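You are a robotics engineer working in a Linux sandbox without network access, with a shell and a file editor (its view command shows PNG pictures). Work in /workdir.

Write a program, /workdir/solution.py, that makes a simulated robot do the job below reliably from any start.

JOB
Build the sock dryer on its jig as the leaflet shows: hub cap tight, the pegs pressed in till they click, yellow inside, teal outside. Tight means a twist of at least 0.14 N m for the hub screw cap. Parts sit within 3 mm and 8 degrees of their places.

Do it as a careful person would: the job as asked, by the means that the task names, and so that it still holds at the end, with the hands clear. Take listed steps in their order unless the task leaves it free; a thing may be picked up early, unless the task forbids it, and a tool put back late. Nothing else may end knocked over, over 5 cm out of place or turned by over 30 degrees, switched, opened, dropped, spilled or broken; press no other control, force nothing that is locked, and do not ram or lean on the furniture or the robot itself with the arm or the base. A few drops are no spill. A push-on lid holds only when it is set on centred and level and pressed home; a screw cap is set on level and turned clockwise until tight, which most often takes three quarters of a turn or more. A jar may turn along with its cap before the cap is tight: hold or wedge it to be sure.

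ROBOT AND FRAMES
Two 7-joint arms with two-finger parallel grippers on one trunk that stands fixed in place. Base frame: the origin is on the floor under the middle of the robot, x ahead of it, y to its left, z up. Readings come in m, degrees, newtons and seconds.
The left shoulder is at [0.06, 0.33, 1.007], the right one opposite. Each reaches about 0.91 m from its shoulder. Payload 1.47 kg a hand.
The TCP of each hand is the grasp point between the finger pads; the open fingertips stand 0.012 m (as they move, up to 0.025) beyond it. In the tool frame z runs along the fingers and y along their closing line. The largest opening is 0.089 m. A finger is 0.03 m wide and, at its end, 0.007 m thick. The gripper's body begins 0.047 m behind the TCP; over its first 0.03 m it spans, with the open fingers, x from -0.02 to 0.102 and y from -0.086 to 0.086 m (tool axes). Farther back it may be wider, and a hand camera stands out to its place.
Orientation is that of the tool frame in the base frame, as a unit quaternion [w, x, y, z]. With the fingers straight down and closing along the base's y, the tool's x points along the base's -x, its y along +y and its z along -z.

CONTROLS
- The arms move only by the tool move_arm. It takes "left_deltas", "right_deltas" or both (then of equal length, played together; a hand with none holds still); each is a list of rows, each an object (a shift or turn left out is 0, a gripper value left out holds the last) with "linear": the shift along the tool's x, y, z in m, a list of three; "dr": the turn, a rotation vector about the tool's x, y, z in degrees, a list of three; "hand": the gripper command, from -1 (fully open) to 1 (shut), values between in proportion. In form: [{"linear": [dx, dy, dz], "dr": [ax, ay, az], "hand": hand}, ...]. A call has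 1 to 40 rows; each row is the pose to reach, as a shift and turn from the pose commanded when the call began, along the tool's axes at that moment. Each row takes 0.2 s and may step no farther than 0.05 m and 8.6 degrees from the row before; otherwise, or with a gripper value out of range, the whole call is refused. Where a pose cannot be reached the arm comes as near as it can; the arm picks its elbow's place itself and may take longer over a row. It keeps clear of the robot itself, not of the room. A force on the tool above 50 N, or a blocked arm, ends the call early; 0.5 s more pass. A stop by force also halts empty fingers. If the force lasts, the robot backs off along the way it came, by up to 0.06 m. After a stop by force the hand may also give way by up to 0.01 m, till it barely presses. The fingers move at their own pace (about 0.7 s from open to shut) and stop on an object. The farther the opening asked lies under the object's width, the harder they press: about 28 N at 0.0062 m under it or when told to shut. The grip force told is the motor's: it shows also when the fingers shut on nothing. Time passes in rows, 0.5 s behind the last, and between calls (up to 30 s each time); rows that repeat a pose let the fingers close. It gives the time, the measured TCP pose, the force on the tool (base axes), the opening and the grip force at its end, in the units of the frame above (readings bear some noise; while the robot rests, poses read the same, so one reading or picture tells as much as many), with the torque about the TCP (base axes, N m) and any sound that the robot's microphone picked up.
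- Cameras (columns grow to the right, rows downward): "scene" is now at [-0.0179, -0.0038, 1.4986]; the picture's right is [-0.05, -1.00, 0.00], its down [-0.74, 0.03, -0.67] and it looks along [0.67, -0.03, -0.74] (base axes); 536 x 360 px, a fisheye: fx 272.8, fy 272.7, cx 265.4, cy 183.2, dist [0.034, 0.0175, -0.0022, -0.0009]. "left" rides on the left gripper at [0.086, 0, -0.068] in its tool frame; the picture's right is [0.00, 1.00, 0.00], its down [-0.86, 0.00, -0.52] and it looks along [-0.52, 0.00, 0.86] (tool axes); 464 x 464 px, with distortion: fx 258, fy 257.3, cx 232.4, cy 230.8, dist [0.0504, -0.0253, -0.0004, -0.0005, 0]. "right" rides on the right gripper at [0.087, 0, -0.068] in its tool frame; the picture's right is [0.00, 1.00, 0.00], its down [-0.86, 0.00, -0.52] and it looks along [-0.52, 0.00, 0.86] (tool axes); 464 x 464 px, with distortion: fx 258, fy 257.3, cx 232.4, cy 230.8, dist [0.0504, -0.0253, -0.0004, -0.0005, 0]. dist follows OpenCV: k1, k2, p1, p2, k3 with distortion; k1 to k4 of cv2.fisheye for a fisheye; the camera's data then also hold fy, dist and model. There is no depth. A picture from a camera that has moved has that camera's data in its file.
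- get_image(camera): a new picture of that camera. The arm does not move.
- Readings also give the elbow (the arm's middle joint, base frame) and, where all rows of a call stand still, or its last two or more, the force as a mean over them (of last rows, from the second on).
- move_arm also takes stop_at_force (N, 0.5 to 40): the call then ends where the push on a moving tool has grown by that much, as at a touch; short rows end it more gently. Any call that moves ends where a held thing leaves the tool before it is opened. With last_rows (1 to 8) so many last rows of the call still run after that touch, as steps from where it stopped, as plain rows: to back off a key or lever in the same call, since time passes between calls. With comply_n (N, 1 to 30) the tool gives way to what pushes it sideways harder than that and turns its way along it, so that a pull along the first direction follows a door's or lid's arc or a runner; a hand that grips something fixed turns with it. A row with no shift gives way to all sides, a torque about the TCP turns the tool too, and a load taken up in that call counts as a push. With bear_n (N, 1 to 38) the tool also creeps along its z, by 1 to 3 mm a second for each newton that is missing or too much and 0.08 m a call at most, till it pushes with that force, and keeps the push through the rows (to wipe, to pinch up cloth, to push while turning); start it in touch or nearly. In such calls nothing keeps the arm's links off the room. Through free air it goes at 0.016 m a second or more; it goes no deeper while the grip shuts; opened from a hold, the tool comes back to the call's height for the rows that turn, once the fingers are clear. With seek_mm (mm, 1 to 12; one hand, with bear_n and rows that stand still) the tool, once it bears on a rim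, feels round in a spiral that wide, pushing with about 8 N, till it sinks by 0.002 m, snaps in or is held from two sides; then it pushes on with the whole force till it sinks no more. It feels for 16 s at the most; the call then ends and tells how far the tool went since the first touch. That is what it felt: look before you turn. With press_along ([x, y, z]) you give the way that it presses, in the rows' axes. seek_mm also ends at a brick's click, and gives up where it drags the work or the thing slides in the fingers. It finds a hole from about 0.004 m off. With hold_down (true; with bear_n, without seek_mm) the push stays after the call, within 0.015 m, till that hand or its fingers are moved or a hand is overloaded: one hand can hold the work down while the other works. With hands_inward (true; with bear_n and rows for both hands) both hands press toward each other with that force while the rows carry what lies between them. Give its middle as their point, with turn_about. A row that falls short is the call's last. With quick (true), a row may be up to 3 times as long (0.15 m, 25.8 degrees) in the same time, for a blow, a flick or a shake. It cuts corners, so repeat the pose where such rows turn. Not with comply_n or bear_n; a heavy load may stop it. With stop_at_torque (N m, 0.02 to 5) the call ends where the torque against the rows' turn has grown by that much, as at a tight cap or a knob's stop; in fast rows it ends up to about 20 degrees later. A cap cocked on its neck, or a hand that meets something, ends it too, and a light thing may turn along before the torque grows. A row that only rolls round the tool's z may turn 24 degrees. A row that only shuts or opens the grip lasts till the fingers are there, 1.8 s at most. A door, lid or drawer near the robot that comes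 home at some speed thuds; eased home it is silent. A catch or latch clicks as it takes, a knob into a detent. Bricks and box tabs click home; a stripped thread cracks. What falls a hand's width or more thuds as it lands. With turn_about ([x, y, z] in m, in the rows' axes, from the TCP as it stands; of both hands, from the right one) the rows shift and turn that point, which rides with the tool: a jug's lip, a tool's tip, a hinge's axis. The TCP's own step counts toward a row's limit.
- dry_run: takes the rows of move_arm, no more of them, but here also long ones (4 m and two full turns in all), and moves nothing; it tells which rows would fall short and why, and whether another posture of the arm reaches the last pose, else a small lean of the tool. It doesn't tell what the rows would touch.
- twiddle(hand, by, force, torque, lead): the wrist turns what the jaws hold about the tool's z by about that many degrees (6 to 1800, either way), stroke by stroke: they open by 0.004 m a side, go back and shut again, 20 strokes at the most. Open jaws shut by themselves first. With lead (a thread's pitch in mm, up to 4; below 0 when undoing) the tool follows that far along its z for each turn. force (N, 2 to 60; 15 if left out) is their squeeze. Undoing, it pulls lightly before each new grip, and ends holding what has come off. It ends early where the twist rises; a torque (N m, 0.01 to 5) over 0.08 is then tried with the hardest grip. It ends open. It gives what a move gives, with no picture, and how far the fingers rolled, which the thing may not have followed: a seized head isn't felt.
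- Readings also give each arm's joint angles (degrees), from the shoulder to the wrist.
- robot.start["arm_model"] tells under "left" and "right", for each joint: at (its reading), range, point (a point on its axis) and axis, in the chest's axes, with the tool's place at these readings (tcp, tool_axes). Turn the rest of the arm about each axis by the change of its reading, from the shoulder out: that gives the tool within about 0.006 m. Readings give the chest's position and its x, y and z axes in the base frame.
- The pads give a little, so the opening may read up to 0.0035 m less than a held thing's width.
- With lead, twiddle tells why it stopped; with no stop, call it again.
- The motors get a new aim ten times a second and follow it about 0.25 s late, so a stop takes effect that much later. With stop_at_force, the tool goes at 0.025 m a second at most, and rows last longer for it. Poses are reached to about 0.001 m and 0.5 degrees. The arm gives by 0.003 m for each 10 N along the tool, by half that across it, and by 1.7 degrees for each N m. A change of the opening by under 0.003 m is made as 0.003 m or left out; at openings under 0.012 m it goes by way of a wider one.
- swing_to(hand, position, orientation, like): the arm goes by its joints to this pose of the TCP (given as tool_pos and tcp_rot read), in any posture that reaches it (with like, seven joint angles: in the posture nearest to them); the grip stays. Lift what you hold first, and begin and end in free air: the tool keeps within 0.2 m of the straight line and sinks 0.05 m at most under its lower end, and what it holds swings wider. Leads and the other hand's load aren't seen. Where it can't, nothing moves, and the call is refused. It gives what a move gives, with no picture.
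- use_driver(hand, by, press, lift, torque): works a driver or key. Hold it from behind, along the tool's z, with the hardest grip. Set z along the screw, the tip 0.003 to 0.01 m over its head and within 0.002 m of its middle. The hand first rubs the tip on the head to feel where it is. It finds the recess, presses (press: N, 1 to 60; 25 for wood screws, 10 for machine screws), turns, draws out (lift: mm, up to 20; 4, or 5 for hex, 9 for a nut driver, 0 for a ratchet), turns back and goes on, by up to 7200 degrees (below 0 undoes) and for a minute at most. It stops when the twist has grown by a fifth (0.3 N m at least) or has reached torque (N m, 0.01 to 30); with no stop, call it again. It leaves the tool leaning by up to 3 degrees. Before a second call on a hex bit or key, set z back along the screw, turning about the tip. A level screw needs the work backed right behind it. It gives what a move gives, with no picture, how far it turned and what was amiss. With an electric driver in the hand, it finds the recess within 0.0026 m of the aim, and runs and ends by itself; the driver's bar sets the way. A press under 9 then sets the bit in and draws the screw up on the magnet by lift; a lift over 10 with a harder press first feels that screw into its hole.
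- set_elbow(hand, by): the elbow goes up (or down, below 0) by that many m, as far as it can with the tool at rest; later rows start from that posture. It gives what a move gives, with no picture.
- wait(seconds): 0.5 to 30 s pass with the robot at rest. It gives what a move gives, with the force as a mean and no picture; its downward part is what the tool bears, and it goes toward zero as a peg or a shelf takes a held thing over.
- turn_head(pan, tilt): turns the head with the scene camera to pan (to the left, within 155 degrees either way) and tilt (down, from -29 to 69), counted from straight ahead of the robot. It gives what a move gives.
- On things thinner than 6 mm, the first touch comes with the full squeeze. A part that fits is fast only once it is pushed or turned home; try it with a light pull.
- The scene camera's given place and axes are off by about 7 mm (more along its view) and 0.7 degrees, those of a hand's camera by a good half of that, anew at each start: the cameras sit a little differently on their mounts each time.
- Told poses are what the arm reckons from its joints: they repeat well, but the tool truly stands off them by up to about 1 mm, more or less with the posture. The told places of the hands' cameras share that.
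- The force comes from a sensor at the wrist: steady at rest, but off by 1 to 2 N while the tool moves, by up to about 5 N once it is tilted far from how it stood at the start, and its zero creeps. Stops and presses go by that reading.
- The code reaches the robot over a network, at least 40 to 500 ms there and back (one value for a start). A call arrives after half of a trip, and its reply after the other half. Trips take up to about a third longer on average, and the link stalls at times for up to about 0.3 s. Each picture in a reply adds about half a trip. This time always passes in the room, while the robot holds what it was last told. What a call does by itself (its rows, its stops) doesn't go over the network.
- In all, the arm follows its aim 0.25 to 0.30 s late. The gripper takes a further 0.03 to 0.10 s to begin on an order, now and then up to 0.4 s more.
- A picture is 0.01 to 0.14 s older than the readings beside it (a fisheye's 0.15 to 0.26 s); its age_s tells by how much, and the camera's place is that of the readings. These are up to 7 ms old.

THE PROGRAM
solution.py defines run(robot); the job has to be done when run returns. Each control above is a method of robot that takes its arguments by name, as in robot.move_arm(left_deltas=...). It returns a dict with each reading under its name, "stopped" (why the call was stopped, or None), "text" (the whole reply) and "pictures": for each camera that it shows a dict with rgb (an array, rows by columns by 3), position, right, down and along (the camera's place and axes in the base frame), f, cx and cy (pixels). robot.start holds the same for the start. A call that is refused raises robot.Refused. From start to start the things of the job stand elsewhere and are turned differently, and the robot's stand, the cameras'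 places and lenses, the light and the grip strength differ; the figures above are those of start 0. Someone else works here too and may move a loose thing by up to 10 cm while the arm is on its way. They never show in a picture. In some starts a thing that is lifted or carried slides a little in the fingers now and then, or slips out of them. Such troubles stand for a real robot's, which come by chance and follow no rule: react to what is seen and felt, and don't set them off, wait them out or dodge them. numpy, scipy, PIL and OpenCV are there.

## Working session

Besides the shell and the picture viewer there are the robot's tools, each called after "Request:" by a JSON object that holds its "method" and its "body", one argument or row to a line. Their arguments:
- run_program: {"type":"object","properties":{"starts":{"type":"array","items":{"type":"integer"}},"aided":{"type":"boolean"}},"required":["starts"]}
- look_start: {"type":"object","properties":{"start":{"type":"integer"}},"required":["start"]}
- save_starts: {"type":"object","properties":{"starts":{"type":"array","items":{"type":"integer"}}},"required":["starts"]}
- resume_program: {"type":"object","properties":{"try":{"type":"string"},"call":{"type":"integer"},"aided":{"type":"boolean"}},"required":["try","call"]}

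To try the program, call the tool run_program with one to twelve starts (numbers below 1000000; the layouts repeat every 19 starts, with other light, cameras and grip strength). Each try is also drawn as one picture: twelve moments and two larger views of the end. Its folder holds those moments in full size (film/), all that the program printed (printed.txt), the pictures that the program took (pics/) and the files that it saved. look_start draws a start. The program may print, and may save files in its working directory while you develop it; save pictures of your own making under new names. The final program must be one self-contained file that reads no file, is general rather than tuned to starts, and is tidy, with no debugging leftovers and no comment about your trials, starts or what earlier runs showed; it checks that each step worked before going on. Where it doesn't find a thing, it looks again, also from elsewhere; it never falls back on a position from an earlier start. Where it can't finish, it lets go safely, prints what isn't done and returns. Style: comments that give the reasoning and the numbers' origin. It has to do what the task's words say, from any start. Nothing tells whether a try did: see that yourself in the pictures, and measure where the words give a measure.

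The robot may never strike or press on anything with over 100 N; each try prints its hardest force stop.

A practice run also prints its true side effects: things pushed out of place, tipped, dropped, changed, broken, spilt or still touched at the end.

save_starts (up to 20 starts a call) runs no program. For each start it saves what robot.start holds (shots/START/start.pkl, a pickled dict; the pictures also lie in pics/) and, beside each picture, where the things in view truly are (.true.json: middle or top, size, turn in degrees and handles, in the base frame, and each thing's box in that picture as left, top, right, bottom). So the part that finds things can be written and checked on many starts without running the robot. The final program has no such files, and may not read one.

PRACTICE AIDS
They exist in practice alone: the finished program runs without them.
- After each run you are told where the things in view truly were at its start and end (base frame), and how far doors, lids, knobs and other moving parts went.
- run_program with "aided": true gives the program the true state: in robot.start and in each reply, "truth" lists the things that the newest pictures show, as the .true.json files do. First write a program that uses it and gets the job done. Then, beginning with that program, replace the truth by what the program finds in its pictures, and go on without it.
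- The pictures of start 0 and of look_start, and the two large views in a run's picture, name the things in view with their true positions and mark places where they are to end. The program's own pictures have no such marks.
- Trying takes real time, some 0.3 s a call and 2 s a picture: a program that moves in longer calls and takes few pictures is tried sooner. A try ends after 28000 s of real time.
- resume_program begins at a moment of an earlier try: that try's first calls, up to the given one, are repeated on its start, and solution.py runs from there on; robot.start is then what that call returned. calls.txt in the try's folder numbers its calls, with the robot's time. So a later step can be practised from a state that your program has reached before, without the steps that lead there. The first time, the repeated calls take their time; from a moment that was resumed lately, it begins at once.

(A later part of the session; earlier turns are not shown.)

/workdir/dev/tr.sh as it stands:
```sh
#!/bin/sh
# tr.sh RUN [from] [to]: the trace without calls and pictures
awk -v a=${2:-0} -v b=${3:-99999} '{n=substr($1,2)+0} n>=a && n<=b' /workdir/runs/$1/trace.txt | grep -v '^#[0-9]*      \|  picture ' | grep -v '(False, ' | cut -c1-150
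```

Request:
{"method": "run_program", "body": {
  "starts": [63,70,77,79,80,83,101],
  "aided": false
}}

```text
start 63: the program ran to its end; ended at 1600 s after 911 calls; force stops 0; side effects: none; picture: runs/050_start63/film.png
truly, at the start (base frame, m): sock dryer arm middle [0.174, 0.586, 0.739], turned 114.0 degrees; sock dryer arm middle [0.232, 0.65, 0.739], turned 136.0 degrees; sock dryer arm middle [0.286, 0.663, 0.739], turned 130.0 degrees; sock dryer arm middle [0.267, 0.752, 0.739], turned 135.0 degrees; sock dryer arm middle [0.364, 0.722, 0.739], turned 140.0 degrees; sock dryer arm middle [0.475, 0.791, 0.739], turned 139.0 degrees; yellow sock peg middle [0.588, 0.266, 0.767], turned 45.0 degrees; teal sock peg middle [0.665, 0.343, 0.767], turned 45.0 degrees; yellow sock peg middle [0.618, 0.236, 0.767], turned 45.0 degrees; teal sock peg middle [0.694, 0.313, 0.767], turned 45.0 degrees; yellow sock peg middle [0.648, 0.207, 0.767], turned 45.0 degrees; teal sock peg middle [0.724, 0.283, 0.767], turned 45.0 degrees; yellow sock peg middle [0.626, 0.304, 0.767], turned 45.0 degrees; teal sock peg middle [0.703, 0.381, 0.767], turned 45.0 degrees; yellow sock peg middle [0.656, 0.275, 0.767], turned 45.0 degrees; teal sock peg middle [0.732, 0.351, 0.767], turned 45.0 degrees
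truly, at the end (base frame, m): sock dryer arm middle [0.394, 0.5, 0.817], turned -165.0 degrees; sock dryer arm middle [0.417, 0.587, 0.817], turned 135.0 degrees; sock dryer arm middle [0.503, 0.61, 0.817], turned 76.0 degrees; sock dryer arm middle [0.458, 0.436, 0.817], turned -104.0 degrees; sock dryer arm middle [0.567, 0.546, 0.817], turned 15.0 degrees; sock dryer arm middle [0.544, 0.46, 0.817], turned -44.0 degrees; yellow sock peg middle [0.546, 0.458, 0.846], turned -45.0 degrees; teal sock peg middle [0.371, 0.633, 0.846], turned -44.0 degrees; yellow sock peg middle [0.416, 0.588, 0.846], turned -43.0 degrees; teal sock peg middle [0.443, 0.373, 0.846], turned 75.0 degrees; yellow sock peg middle [0.392, 0.5, 0.846], turned 15.0 degrees; teal sock peg middle [0.519, 0.673, 0.846], turned 76.0 degrees; yellow sock peg middle [0.458, 0.434, 0.846], turned 76.0 degrees; teal sock peg middle [0.591, 0.414, 0.846], turned -45.0 degrees; yellow sock peg middle [0.504, 0.612, 0.846], turned 76.0 degrees; teal sock peg middle [0.331, 0.484, 0.846], turned 15.0 degrees
Looking again, as the arm is not where it was.
Looking again, as the yellow peg does not find its socket.
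The sock dryer is built.

start 70: the program ran to its end; ended at 1225 s after 854 calls; force stops 0; side effects: none; picture: runs/050_start70/film.png
truly, at the start (base frame, m): sock dryer arm middle [0.53, 0.351, 0.739], turned 96.0 degrees; sock dryer arm middle [0.62, 0.365, 0.739], turned 98.0 degrees; sock dryer arm middle [0.668, 0.367, 0.739], turned 86.0 degrees; sock dryer arm middle [0.724, 0.369, 0.739], turned 90.0 degrees; sock dryer arm middle [0.776, 0.335, 0.739], turned 90.0 degrees; sock dryer arm middle [0.896, 0.335, 0.739], turned 114.0 degrees; yellow sock peg middle [0.604, -0.228, 0.767], turned 0.0 degrees; teal sock peg middle [0.712, -0.228, 0.767], turned 0.0 degrees; yellow sock peg middle [0.604, -0.27, 0.767], turned 0.0 degrees; teal sock peg middle [0.712, -0.27, 0.767], turned 0.0 degrees; yellow sock peg middle [0.604, -0.312, 0.767], turned 0.0 degrees; teal sock peg middle [0.712, -0.312, 0.767], turned 0.0 degrees; yellow sock peg middle [0.658, -0.228, 0.767], turned 0.0 degrees; teal sock peg middle [0.766, -0.228, 0.767], turned 0.0 degrees; yellow sock peg middle [0.658, -0.27, 0.767], turned 0.0 degrees; teal sock peg middle [0.766, -0.27, 0.767], turned 0.0 degrees
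truly, at the end (base frame, m): sock dryer arm middle [0.709, -0.058, 0.817], turned -91.0 degrees; sock dryer arm middle [0.789, 0.075, 0.817], turned 29.0 degrees; sock dryer arm middle [0.788, -0.015, 0.817], turned -32.0 degrees; sock dryer arm middle [0.71, 0.121, 0.817], turned 91.0 degrees; sock dryer arm middle [0.633, -0.014, 0.817], turned -150.0 degrees; sock dryer arm middle [0.633, 0.075, 0.817], turned 151.0 degrees; yellow sock peg middle [0.791, 0.077, 0.846], turned 30.0 degrees; teal sock peg middle [0.846, 0.107, 0.846], turned 29.0 degrees; yellow sock peg middle [0.79, -0.016, 0.846], turned -33.0 degrees; teal sock peg middle [0.844, -0.049, 0.846], turned -31.0 degrees; yellow sock peg middle [0.71, 0.123, 0.846], turned 91.0 degrees; teal sock peg middle [0.709, 0.186, 0.846], turned 90.0 degrees; yellow sock peg middle [0.631, -0.015, 0.846], turned 29.0 degrees; teal sock peg middle [0.576, -0.047, 0.846], turned 29.0 degrees; yellow sock peg middle [0.631, 0.076, 0.846], turned -29.0 degrees; teal sock peg middle [0.576, 0.107, 0.846], turned -29.0 degrees
The sock dryer is built.

start 77: the program ran to its end; ended at 1359 s after 918 calls; force stops 0; side effects: none; picture: runs/050_start77/film.png
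truly, at the start (base frame, m): sock dryer arm middle [0.528, 0.296, 0.739], turned 79.0 degrees; sock dryer arm middle [0.59, 0.328, 0.739], turned 84.0 degrees; sock dryer arm middle [0.641, 0.327, 0.739], turned 85.0 degrees; sock dryer arm middle [0.709, 0.342, 0.739], turned 70.0 degrees; sock dryer arm middle [0.783, 0.363, 0.739], turned 89.0 degrees; sock dryer arm middle [0.877, 0.336, 0.739], turned 109.0 degrees; yellow sock peg middle [0.604, -0.228, 0.767], turned 0.0 degrees; teal sock peg middle [0.712, -0.228, 0.767], turned 0.0 degrees; yellow sock peg middle [0.604, -0.27, 0.767], turned 0.0 degrees; teal sock peg middle [0.712, -0.27, 0.767], turned 0.0 degrees; yellow sock peg middle [0.604, -0.312, 0.767], turned 0.0 degrees; teal sock peg middle [0.712, -0.312, 0.767], turned 0.0 degrees; yellow sock peg middle [0.658, -0.228, 0.767], turned 0.0 degrees; teal sock peg middle [0.766, -0.228, 0.767], turned 0.0 degrees; yellow sock peg middle [0.658, -0.27, 0.767], turned 0.0 degrees; teal sock peg middle [0.766, -0.27, 0.767], turned 0.0 degrees
truly, at the end (base frame, m): sock dryer arm middle [0.709, -0.059, 0.817], turned -90.0 degrees; sock dryer arm middle [0.787, 0.076, 0.817], turned 30.0 degrees; sock dryer arm middle [0.787, -0.014, 0.817], turned -29.0 degrees; sock dryer arm middle [0.709, 0.12, 0.817], turned 90.0 degrees; sock dryer arm middle [0.632, -0.015, 0.817], turned -150.0 degrees; sock dryer arm middle [0.632, 0.075, 0.817], turned 150.0 degrees; yellow sock peg middle [0.789, 0.077, 0.846], turned 30.0 degrees; teal sock peg middle [0.843, 0.109, 0.846], turned 30.0 degrees; yellow sock peg middle [0.789, -0.015, 0.846], turned -30.0 degrees; teal sock peg middle [0.844, -0.046, 0.846], turned -29.0 degrees; teal sock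 peg middle [0.709, 0.185, 0.846], turned 90.0 degrees; yellow sock peg middle [0.63, -0.016, 0.846], turned 30.0 degrees; teal sock peg middle [0.575, -0.047, 0.846], turned 30.0 degrees; yellow sock peg middle [0.63, 0.076, 0.846], turned -30.0 degrees; teal sock peg middle [0.575, 0.108, 0.846], turned -30.0 degrees; yellow sock peg middle [0.709, -0.061, 0.846], turned 90.0 degrees
Looking again, as the arm is not where it was.
Looking again, as the right hand was stopped on its way.
The sock dryer is built.

start 79: the program ran to its end; ended at 1528 s after 986 calls; force stops 0; side effects: none; picture: runs/050_start79/film.png
truly, at the start (base frame, m): sock dryer arm middle [0.518, 0.362, 0.739], turned 90.0 degrees; sock dryer arm middle [0.604, 0.374, 0.739], turned 100.0 degrees; sock dryer arm middle [0.668, 0.343, 0.739], turned 89.0 degrees; sock dryer arm middle [0.718, 0.367, 0.739], turned 94.0 degrees; sock dryer arm middle [0.775, 0.346, 0.739], turned 101.0 degrees; sock dryer arm middle [0.842, 0.27, 0.739], turned 100.0 degrees; yellow sock peg middle [0.604, -0.228, 0.767], turned 0.0 degrees; teal sock peg middle [0.712, -0.228, 0.767], turned 0.0 degrees; yellow sock peg middle [0.604, -0.27, 0.767], turned 0.0 degrees; teal sock peg middle [0.712, -0.27, 0.767], turned 0.0 degrees; yellow sock peg middle [0.604, -0.312, 0.767], turned 0.0 degrees; teal sock peg middle [0.712, -0.312, 0.767], turned 0.0 degrees; yellow sock peg middle [0.658, -0.228, 0.767], turned 0.0 degrees; teal sock peg middle [0.766, -0.228, 0.767], turned 0.0 degrees; yellow sock peg middle [0.658, -0.27, 0.767], turned 0.0 degrees; teal sock peg middle [0.766, -0.27, 0.767], turned 0.0 degrees
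truly, at the end (base frame, m): sock dryer arm middle [0.788, -0.016, 0.817], turned -30.0 degrees; sock dryer arm middle [0.632, -0.015, 0.817], turned -150.0 degrees; sock dryer arm middle [0.709, -0.06, 0.817], turned -90.0 degrees; sock dryer arm middle [0.788, 0.074, 0.817], turned 30.0 degrees; sock dryer arm middle [0.71, 0.12, 0.817], turned 90.0 degrees; sock dryer arm middle [0.558, 0.003, 0.817], turned -171.0 degrees; yellow sock peg middle [0.604, -0.228, 0.767], turned 0.0 degrees; teal sock peg middle [0.712, -0.228, 0.767], turned 0.0 degrees; yellow sock peg middle [0.604, -0.27, 0.767], turned 0.0 degrees; teal sock peg middle [0.712, -0.27, 0.767], turned 0.0 degrees; yellow sock peg middle [0.604, -0.312, 0.767], turned 0.0 degrees; teal sock peg middle [0.712, -0.312, 0.767], turned 0.0 degrees; yellow sock peg middle [0.658, -0.228, 0.767], turned 0.0 degrees; yellow sock peg middle [0.658, -0.27, 0.767], turned 0.0 degrees; yellow sock peg middle [0.658, -0.312, 0.767], turned 0.0 degrees; hub screw cap middle [0.898, -0.186, 0.739], turned -69.0 degrees
Looking again, as the left hand was stopped in a swing.
Looking again, as the arm does not go down on its pin.
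Looking again, as no arm is in sight.
Looking again, as no arm is in sight.
Looking again, as no arm is in sight.
Looking again, as no arm is in sight.
Looking again, as no arm is in sight.
Giving up, as no arm is in sight.
Not done: 1 x arm still to be fitted; 1 x cap still to be fitted; 6 x yellow peg still to be fitted; 6 x teal peg still to be fitted; the cap is not tight.

start 80: the program ran to its end; ended at 2218 s after 1521 calls; force stops 0; side effects: none; picture: runs/050_start80/film.png
truly, at the start (base frame, m): sock dryer arm middle [0.554, 0.243, 0.739], turned 88.0 degrees; sock dryer arm middle [0.615, 0.288, 0.739], turned 99.0 degrees; sock dryer arm middle [0.665, 0.33, 0.739], turned 90.0 degrees; sock dryer arm middle [0.718, 0.379, 0.739], turned 91.0 degrees; sock dryer arm middle [0.858, 0.351, 0.739], turned 92.0 degrees; sock dryer arm middle [0.777, 0.375, 0.739], turned 74.0 degrees; yellow sock peg middle [0.604, -0.228, 0.767], turned 0.0 degrees; teal sock peg middle [0.712, -0.228, 0.767], turned 0.0 degrees; yellow sock peg middle [0.604, -0.27, 0.767], turned 0.0 degrees; teal sock peg middle [0.712, -0.27, 0.767], turned 0.0 degrees; yellow sock peg middle [0.604, -0.312, 0.767], turned 0.0 degrees; teal sock peg middle [0.712, -0.312, 0.767], turned 0.0 degrees; yellow sock peg middle [0.658, -0.228, 0.767], turned 0.0 degrees; teal sock peg middle [0.766, -0.228, 0.767], turned 0.0 degrees; yellow sock peg middle [0.658, -0.27, 0.767], turned 0.0 degrees; teal sock peg middle [0.766, -0.27, 0.767], turned 0.0 degrees
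truly, at the end (base frame, m): sock dryer arm middle [0.709, -0.062, 0.817], turned -90.0 degrees; sock dryer arm middle [0.71, 0.118, 0.817], turned 91.0 degrees; sock dryer arm middle [0.788, 0.074, 0.817], turned 31.0 degrees; sock dryer arm middle [0.788, -0.016, 0.817], turned -29.0 degrees; sock dryer arm middle [0.632, 0.074, 0.817], turned 149.0 degrees; sock dryer arm middle [0.631, -0.017, 0.817], turned -151.0 degrees; yellow sock peg middle [0.79, 0.075, 0.846], turned 31.0 degrees; teal sock peg middle [0.844, 0.107, 0.846], turned 31.0 degrees; yellow sock peg middle [0.79, -0.017, 0.846], turned -29.0 degrees; teal sock peg middle [0.845, -0.048, 0.846], turned -30.0 degrees; yellow sock peg middle [0.71, 0.12, 0.846], turned 90.0 degrees; teal sock peg middle [0.709, 0.183, 0.846], turned 91.0 degrees; yellow sock peg middle [0.629, -0.018, 0.846], turned 29.0 degrees; teal sock peg middle [0.576, 0.107, 0.846], turned -31.0 degrees; yellow sock peg middle [0.631, 0.075, 0.846], turned -30.0 degrees; teal sock peg middle [0.709, -0.127, 0.846], turned 89.0 degrees
Looking again, as the teal peg does not find its socket.
Looking again, as the right hand was stopped in a swing.
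Looking again, as the teal peg does not go into the rack.
Looking again, as the right hand was stopped in a swing.
The sock dryer is built.

start 83: the program ran to its end; ended at 1730 s after 1000 calls; force stops 0; side effects: none; picture: runs/050_start83/film.png
truly, at the start (base frame, m): sock dryer arm middle [0.545, 0.257, 0.739], turned 98.0 degrees; sock dryer arm middle [0.591, 0.243, 0.739], turned 88.0 degrees; sock dryer arm middle [0.649, 0.382, 0.739], turned 93.0 degrees; sock dryer arm middle [0.705, 0.275, 0.739], turned 100.0 degrees; sock dryer arm middle [0.778, 0.293, 0.739], turned 89.0 degrees; sock dryer arm middle [0.87, 0.244, 0.739], turned 110.0 degrees; yellow sock peg middle [0.604, -0.228, 0.767], turned 0.0 degrees; teal sock peg middle [0.712, -0.228, 0.767], turned 0.0 degrees; yellow sock peg middle [0.604, -0.27, 0.767], turned 0.0 degrees; teal sock peg middle [0.712, -0.27, 0.767], turned 0.0 degrees; yellow sock peg middle [0.604, -0.312, 0.767], turned 0.0 degrees; teal sock peg middle [0.712, -0.312, 0.767], turned 0.0 degrees; yellow sock peg middle [0.658, -0.228, 0.767], turned 0.0 degrees; teal sock peg middle [0.766, -0.228, 0.767], turned 0.0 degrees; yellow sock peg middle [0.658, -0.27, 0.767], turned 0.0 degrees; teal sock peg middle [0.766, -0.27, 0.767], turned 0.0 degrees
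truly, at the end (base frame, m): sock dryer arm middle [0.71, -0.059, 0.817], turned -90.0 degrees; sock dryer arm middle [0.71, 0.121, 0.817], turned 91.0 degrees; sock dryer arm middle [0.789, 0.076, 0.817], turned 30.0 degrees; sock dryer arm middle [0.633, -0.014, 0.817], turned -150.0 degrees; sock dryer arm middle [0.788, -0.015, 0.817], turned -31.0 degrees; sock dryer arm middle [0.633, 0.074, 0.817], turned 151.0 degrees; yellow sock peg middle [0.791, 0.077, 0.846], turned 31.0 degrees; teal sock peg middle [0.845, 0.109, 0.846], turned 30.0 degrees; yellow sock peg middle [0.79, -0.016, 0.846], turned -31.0 degrees; teal sock peg middle [0.844, -0.048, 0.846], turned -31.0 degrees; yellow sock peg middle [0.71, 0.123, 0.846], turned 90.0 degrees; teal sock peg middle [0.709, 0.186, 0.846], turned 90.0 degrees; yellow sock peg middle [0.631, -0.016, 0.846], turned 29.0 degrees; teal sock peg middle [0.576, -0.047, 0.846], turned 30.0 degrees; yellow sock peg middle [0.631, 0.075, 0.846], turned -29.0 degrees; teal sock peg middle [0.576, 0.106, 0.846], turned -29.0 degrees
Looking again, as the yellow peg does not find its socket.
The sock dryer is built.

start 101: the program ran to its end; ended at 1112 s after 753 calls; force stops 0; side effects: none; picture: runs/050_start101/film.png
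truly, at the start (base frame, m): sock dryer arm middle [0.175, 0.586, 0.739], turned 114.0 degrees; sock dryer arm middle [0.232, 0.65, 0.739], turned 136.0 degrees; sock dryer arm middle [0.286, 0.663, 0.739], turned 130.0 degrees; sock dryer arm middle [0.267, 0.752, 0.739], turned 135.0 degrees; sock dryer arm middle [0.365, 0.722, 0.739], turned 140.0 degrees; sock dryer arm middle [0.476, 0.791, 0.739], turned 139.0 degrees; yellow sock peg middle [0.588, 0.266, 0.767], turned 45.0 degrees; teal sock peg middle [0.665, 0.342, 0.767], turned 45.0 degrees; yellow sock peg middle [0.618, 0.236, 0.767], turned 45.0 degrees; teal sock peg middle [0.694, 0.313, 0.767], turned 45.0 degrees; yellow sock peg middle [0.648, 0.206, 0.767], turned 45.0 degrees; teal sock peg middle [0.724, 0.283, 0.767], turned 45.0 degrees; yellow sock peg middle [0.626, 0.304, 0.767], turned 45.0 degrees; teal sock peg middle [0.703, 0.38, 0.767], turned 45.0 degrees; yellow sock peg middle [0.656, 0.274, 0.767], turned 45.0 degrees; teal sock peg middle [0.733, 0.351, 0.767], turned 45.0 degrees
truly, at the end (base frame, m): sock dryer arm middle [0.458, 0.437, 0.817], turned -105.0 degrees; sock dryer arm middle [0.418, 0.587, 0.817], turned 135.0 degrees; sock dryer arm middle [0.395, 0.5, 0.817], turned -165.0 degrees; sock dryer arm middle [0.544, 0.46, 0.817], turned -46.0 degrees; sock dryer arm middle [0.568, 0.546, 0.817], turned 15.0 degrees; sock dryer arm middle [0.504, 0.611, 0.817], turned 75.0 degrees; yellow sock peg middle [0.416, 0.589, 0.846], turned -45.0 degrees; teal sock peg middle [0.371, 0.633, 0.846], turned -44.0 degrees; yellow sock peg middle [0.457, 0.435, 0.846], turned 75.0 degrees; teal sock peg middle [0.44, 0.375, 0.846], turned 74.0 degrees; yellow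 sock peg middle [0.393, 0.5, 0.846], turned 15.0 degrees; teal sock peg middle [0.521, 0.674, 0.846], turned 76.0 degrees; yellow sock peg middle [0.546, 0.459, 0.846], turned -44.0 degrees; teal sock peg middle [0.59, 0.414, 0.846], turned -46.0 degrees; yellow sock peg middle [0.505, 0.613, 0.846], turned 76.0 degrees; teal sock peg middle [0.332, 0.483, 0.846], turned 16.0 degrees
The sock dryer is built.
```

```bash
cd /workdir; dev/tr.sh 050_start79 100 420 | grep -E 'TROUBLE|survey|examine|spot_fallen|plan|hold|touch|set_down|slide |measure|hub_shift' | grep -v 'fit_one TROUBLE no arm' | sed -E 's/array//g; s/ +/ /g' | awk '/stopped in a swing/{f=1} f' | cut -c1-140 | head -36; grep -h -B3 'held thing left' runs/050_start79/trace.txt | sed 's/ F .*//' | cut -c1-120
```

```text
#196 hub_shift TROUBLE the left hand was stopped in a swing
#196 fit_one TROUBLE the left hand was stopped in a swing
#229 survey -> t t t y y t y y t y y t c[ 898. -186.3 729.9]/0.0 a[517. 296.4 728.7]/89.5 a[614.9 309.2 728.6]/99.9
#268 spot_fallen 3 0.91 0.92 5s
#268 examine -> (([952.3, -15. , 730. ]), False)
#299 spot_fallen 5 0.86 0.93 3s
#299 examine -> (([749.4, 286.7, 730. ]), 'arm [750.2 282.6 738.3] rest1 yaw 68')
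#304 measure -> (True, '[717.3 226.8 736.2]/67.5')
#308 set_down ('arm [673.4 428.7 738.3] rest1 yaw 90', 'left', 0, 0, 0.0132)
#313 touch -> -0.3
#322 measure -> (True, '[664.2 363.6 736.2]/89.6')
#326 set_down ('arm [557.8 3. 816.8] rest0 yaw -170', 'left', 52, 159, 0.0132)
#334 touch -> 0.5
#338 plan -> ('arm', 'left', '[621.5 14.2 808. ]/-170.0', 'slot -30', 'yaw -170', 'lean', 20, 0)
#345 measure -> (True, '[620.7 13.5 807.8]/-170.6')
#351 hold [ 0.1 -0.1 -0.1] [ 0. -0. 0.2]
#356 hold [-0.3 0. 1.7] [ 0. 3.3 -0. ]
#356 hub_shift -> [-0.3 -0.3 -0.1]
#361 touch -> 4.6
#365 touch -> 4.4
#369 touch -> 7.7
#373 touch -> 9.1
#377 touch -> 8.9
#381 touch -> 7.1
#381 fit_one TROUBLE the arm does not go down on its pin
#382 set_down ('arm [556.9 2.9 816.6] rest0 yaw -171', 'left', 23, 23, 0.0119)
#391 touch -> 4.8
#194 hold [0.3 0.1 0. ] [-0.  -0.1  0. ]
#195      swing l 0  [711.9 354.  876.9]
#195   swing gap 27 [  5  51  -2  70 -19  63 113] [  6  45  -3  66 -18  73 109] off 0 stray 2 sag 0 dt 1.5
#196      swing l 0  [721.3 250.4 873.8]
```

```bash
cd /workdir && wc -l src/*.py && ls dev && ls -d tries/* 2>/dev/null | tail -20; ls
```

```text
   208 src/p1_geometry.py
   395 src/p2_hand.py
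   549 src/p3_vision.py
   842 src/p4_job.py
  1994 total
bak6
bak7
base.py
best_028.py
best_037.py
best_049.py
build.sh
c1.py
c2.py
crop.py
dbg.py
drop.sh
e1.py
e10.py
e11.py
e12.py
e13.py
e14.py
e15.py
e16.py
e17.py
e18.py
e19.py
e2.py
e3.py
e4.py
e5.py
e6.py
e7.py
e8.py
e9.py
ev.sh
geo.py
kin.py
lib.py
m1.py
m2.py
m3.py
m4.py
m5.py
m6.py
m7.py
off.py
pics.py
reach.py
resume.py
show.py
sub.py
t1.py
t10.py
t11.py
t12.py
t13.py
t14.py
t15.py
t16.py
t17.py
t18.py
t2.py
t3.py
t4.py
t5.py
t6.py
t7.py
t8.py
t9.py
tc.sh
tr.sh
trace.py
vis.py
x_one.py
dev
pics
runs
shots
solution.py
src
start0
```

```bash
cd /workdir && cat src/p1_geometry.py
```

```text
"""Builds the sock dryer on its jig in the leaflet's order: arms, cap, yellow pegs, teal pegs.

The head camera only finds the jig.  Both hand cameras are then calibrated on the hub, and every
part is measured by fitting its known edges to a close picture.  Every move is checked against a
hull of the gripper and a model of what stands on the table.  Lengths are in m, angles in degrees.
"""
import collections
import copy
import functools
import itertools

import cv2
import numpy as np
from scipy.optimize import least_squares
from scipy.spatial.transform import Rotation

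MM = 0.001
UP = np.array([0.0, 0.0, 1.0])

# The product and its jig, measured in close pictures of the hand cameras.
# Heights count from the top of the hub's wedges, which the cameras see best.
TABLE, UNDERSIDE, BOARD = -95.6 * MM, -32 * MM, -17.6 * MM  # the jig is a round board on legs
BOARD_RADIUS, HUB_RADIUS, PIN_RADIUS = 168 * MM, 35.5 * MM, 25 * MM
POST_HEIGHT, CAP_SET_ON = 10.5 * MM, 6.3 * MM
# An arm's frame: origin on its underside below the root hole, x towards the tip.
ARM_ROOT, ARM_MIDDLE, ARM_TIP, ARM_HEIGHT = -8.8 * MM, 64.7 * MM, 138.2 * MM, 17.6 * MM
SOCKETS, SOCKET_TOP, BAR_TOP = (67 * MM, 129.8 * MM), 15.05 * MM, 12.7 * MM
# The cap's frame: origin in the middle of its underside.
FLANGE_RADIUS, FLANGE_TOP, KNOB_RADIUS, CAP_HEIGHT = 29.3 * MM, 2 * MM, 16 * MM, 18 * MM
# A peg's frame: origin in the middle of its top, x along its 16 mm profile.
PEG_LENGTH, STUD_LENGTH, PEG_IN_RACK = 65 * MM, 10 * MM, 70 * MM
BAR_WIDTH = 12 * MM  # of arms and pegs alike


class Trouble(Exception):
    """A step went wrong; the caller may look again and retry it."""


# ---------------------------------------------------------------------------------- geometry

def rot(vector):
    """Rotation matrix of a rotation vector in degrees."""
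    return cv2.Rodrigues(np.radians(np.asarray(vector, float)))[0]


def rotvec(R):
    return Rotation.from_matrix(R).as_rotvec(degrees=True)


def wrap(angle, period=360):
    return (angle + period / 2) % period - period / 2


def heading(angle):
    return np.array([np.cos(np.radians(angle)), np.sin(np.radians(angle)), 0.0])


def bearing(vector):
    return float(np.degrees(np.arctan2(vector[1], vector[0])))


def length(vector):
    return float(np.linalg.norm(vector))


class Pose:
    """A frame: position p, and axes as the columns of R."""

    def __init__(self, p=(0, 0, 0), R=np.eye(3)):
        self.p, self.R = np.array(p, float), R

    def __mul__(self, other):
        return Pose(self.p + self.R @ other.p, self.R @ other.R)

    def __add__(self, shift):
        return Pose(self.p + shift, self.R)

    def __call__(self, points):
        return self.p + np.asarray(points, float) @ self.R.T

    @property
    def inverse(self):
        return Pose(-self.R.T @ self.p, self.R.T)

    @property
    def yaw(self):
        return bearing(self.R[:, 0])

    def towards(self, other, share):
        return Pose(self.p + share * (other.p - self.p), self.R @ rot(share * rotvec(self.R.T @ other.R)))


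def level(p, yaw=0.0):
    return Pose(p, rot(yaw * UP))


def tool(yaw, lean=0.0, roll=0.0):
    """Fingers down, the camera's side towards yaw; with lean the fingers point that way too."""
    return rot([0, 0, yaw]) @ rot([roll, 0, 0]) @ rot([0, -lean, 0]) @ np.diag([1.0, -1.0, -1.0])


def between(a, b, step, turn):
    """Evenly spaced poses after a up to b."""
    count = int(np.ceil(max(length(b.p - a.p) / step, length(rotvec(a.R.T @ b.R)) / turn, 1)))
    return [a.towards(b, (i + 1) / count) for i in range(count)]


# ---------------------------------------------------------------------------------- clearance

FULL_OPENING = 88.7 * MM


def fingertip(opening):
    """How far the tips stand beyond the TCP: 12 mm when open, more as their 54.7 mm links swing in."""
    return np.sqrt(54.7 ** 2 - (35 - (FULL_OPENING - opening) / MM / 2) ** 2) * MM - 30 * MM


def prism(front, back, slack):
    """Points (x, y, z, radius) on a solid between two rectangles (z, x0, x1, y0, y1), all in mm."""
    front, back = np.array(front, float), np.array(back, float)
    points = []
    for share in np.linspace(0, 1, int(length(back - front) / 14) + 2):
        z, x0, x1, y0, y1 = front + share * (back - front)
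        xs, ys = np.linspace(x0, x1, int((x1 - x0) / 8) + 2), np.linspace(y0, y1, int((y1 - y0) / 8) + 2)
        points += [(x, y, z, slack) for x in xs for y in ys if share == 0 or x in (x0, x1) or y in (y0, y1)]
    return np.array(points) * MM


def finger_parts(opening):
    """Both fingers in the tool frame as convex solids, from side pictures taken with the other hand.

    The pads are placed to a millimetre and get no slack."""
    tip, inner = fingertip(opening) / MM, opening / MM / 2
    knee_y, knee_z = (np.interp(opening / MM, (12, 30, 89), end) for end in ((57, 65, 86), (-45, -47, -62)))
    finger = [prism((tip, -15, 15, inner, inner + 7), (tip - 15, -15, 15, inner, inner + 7), 0),
              prism((tip - 16, -15, 15, inner, inner + 12), (tip - 42, -15, 15, inner, inner + 14), 1),
              prism((tip - 42, -13, 13, inner + 7, inner + 14), (knee_z, -10, 10, knee_y - 7, knee_y), 2)]
    return finger + [part * [1, -1, 1, 1] for part in finger]


@functools.cache
def gripper_hull(opening):
    """The whole gripper's skin in the tool frame, with 3 to 4 mm of slack behind the fingers."""
    return np.vstack(finger_parts(opening) + [
        prism((-47, -25, 25, -52, 52), (-150, -38, 38, -47, 47), 3),    # body
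        prism((-76, -62, -35, -18, 18), (-113, -62, -35, -18, 18), 3),  # box behind it
        prism((-60, 95, 102, -15, 15), (-76, 76, 112, -15, 15), 3),     # camera
        prism((-76, 76, 112, -15, 15), (-120, 38, 50, -15, 15), 3),     # its bracket
        prism((-150, -36, 36, -50, 50), (-190, -36, 36, -50, 50), 4),   # flange
        np.array([[0, 0, -215, 48], [0, 0, -255, 48]]) * MM])           # wrist


def pinch(point, yaw, lean, width):
    """The tool's pose that takes a thing of this width with the fingers' lowest corner level with point.

    The upright line through point passes the TCP, so that pushes along it twist nothing; at a strong
    lean it would miss the pads, and then passes just beside that corner instead."""
    angle = np.radians(abs(lean))
    depth = fingertip(width) * np.cos(angle) + 15 * MM * np.sin(angle)
    ahead = fingertip(width) * np.sin(angle) - 15 * MM * np.cos(angle)
    return Pose(point + depth * UP - np.sign(lean) * max(0, ahead) * heading(yaw), tool(yaw, lean))


def balls(pose, points):
    """Points (x, y, z, radius) of a frame, in the frame's parent."""
    return np.c_[pose(points[:, :3]), points[:, 3]]


def slab(frame, half_x, half_y, radius, top):
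    """Solids for a Room that lie side by side and fill a rectangle."""
    return [(frame([radius - half_x, y, 0]), frame([half_x - radius, y, 0]), radius, top)
            for y in np.linspace(radius - half_y, half_y - radius, int(1.4 * half_y / radius) + 1)]


class Room:
    """What stands on the table: by name, upright solids (x0, y0, x1, y1, radius, top) round a line."""

    def __init__(self, table):
        self.table, self.solids = table, {}

    def put(self, name, *solids):
        self.solids[name] = np.array([[*a[:2], *b[:2], radius, top] for a, b, radius, top in solids]).reshape(-1, 6)

    def forget(self, name):
        self.solids.pop(name, None)

    def gap(self, points, skip=()):
        """Smallest distance of the points (x, y, z, radius) from anything, counted up to 40 mm."""
        far = 40 * MM
        gap = far if 'table' in skip else min(far, (points[:, 2] - points[:, 3]).min() - self.table)
        solids = np.vstack([np.zeros((0, 6))] + [s for name, s in self.solids.items() if name not in skip])
        low = (points[:, :3] - points[:, 3:]).min(0) - far
        high = (points[:, :2] + points[:, 3:]).max(0) + far
        solids = solids[(np.maximum(solids[:, :2], solids[:, 2:4]) + solids[:, 4:5] > low[:2]).all(1)
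                        & (np.minimum(solids[:, :2], solids[:, 2:4]) - solids[:, 4:5] < high).all(1)
                        & (solids[:, 5] > low[2])]
        if not len(solids):
            return gap
        points = points[points[:, 2] - points[:, 3] < solids[:, 5].max() + far]
        dx, dy = points[:, :1] - solids[:, 0], points[:, 1:2] - solids[:, 1]
        ux, uy = (solids[:, 2:4] - solids[:, :2]).T
        along = np.clip((dx * ux + dy * uy) / (ux * ux + uy * uy + 1e-12), 0, 1)
        beside = np.hypot(dx - along * ux, dy - along * uy) - solids[:, 4]
        above = points[:, 2:3] - solids[:, 5]
        distance = np.where((beside > 0) & (above > 0), np.hypot(beside, above), np.maximum(beside, above))
        return min(gap, (distance - points[:, 3:]).min())
```

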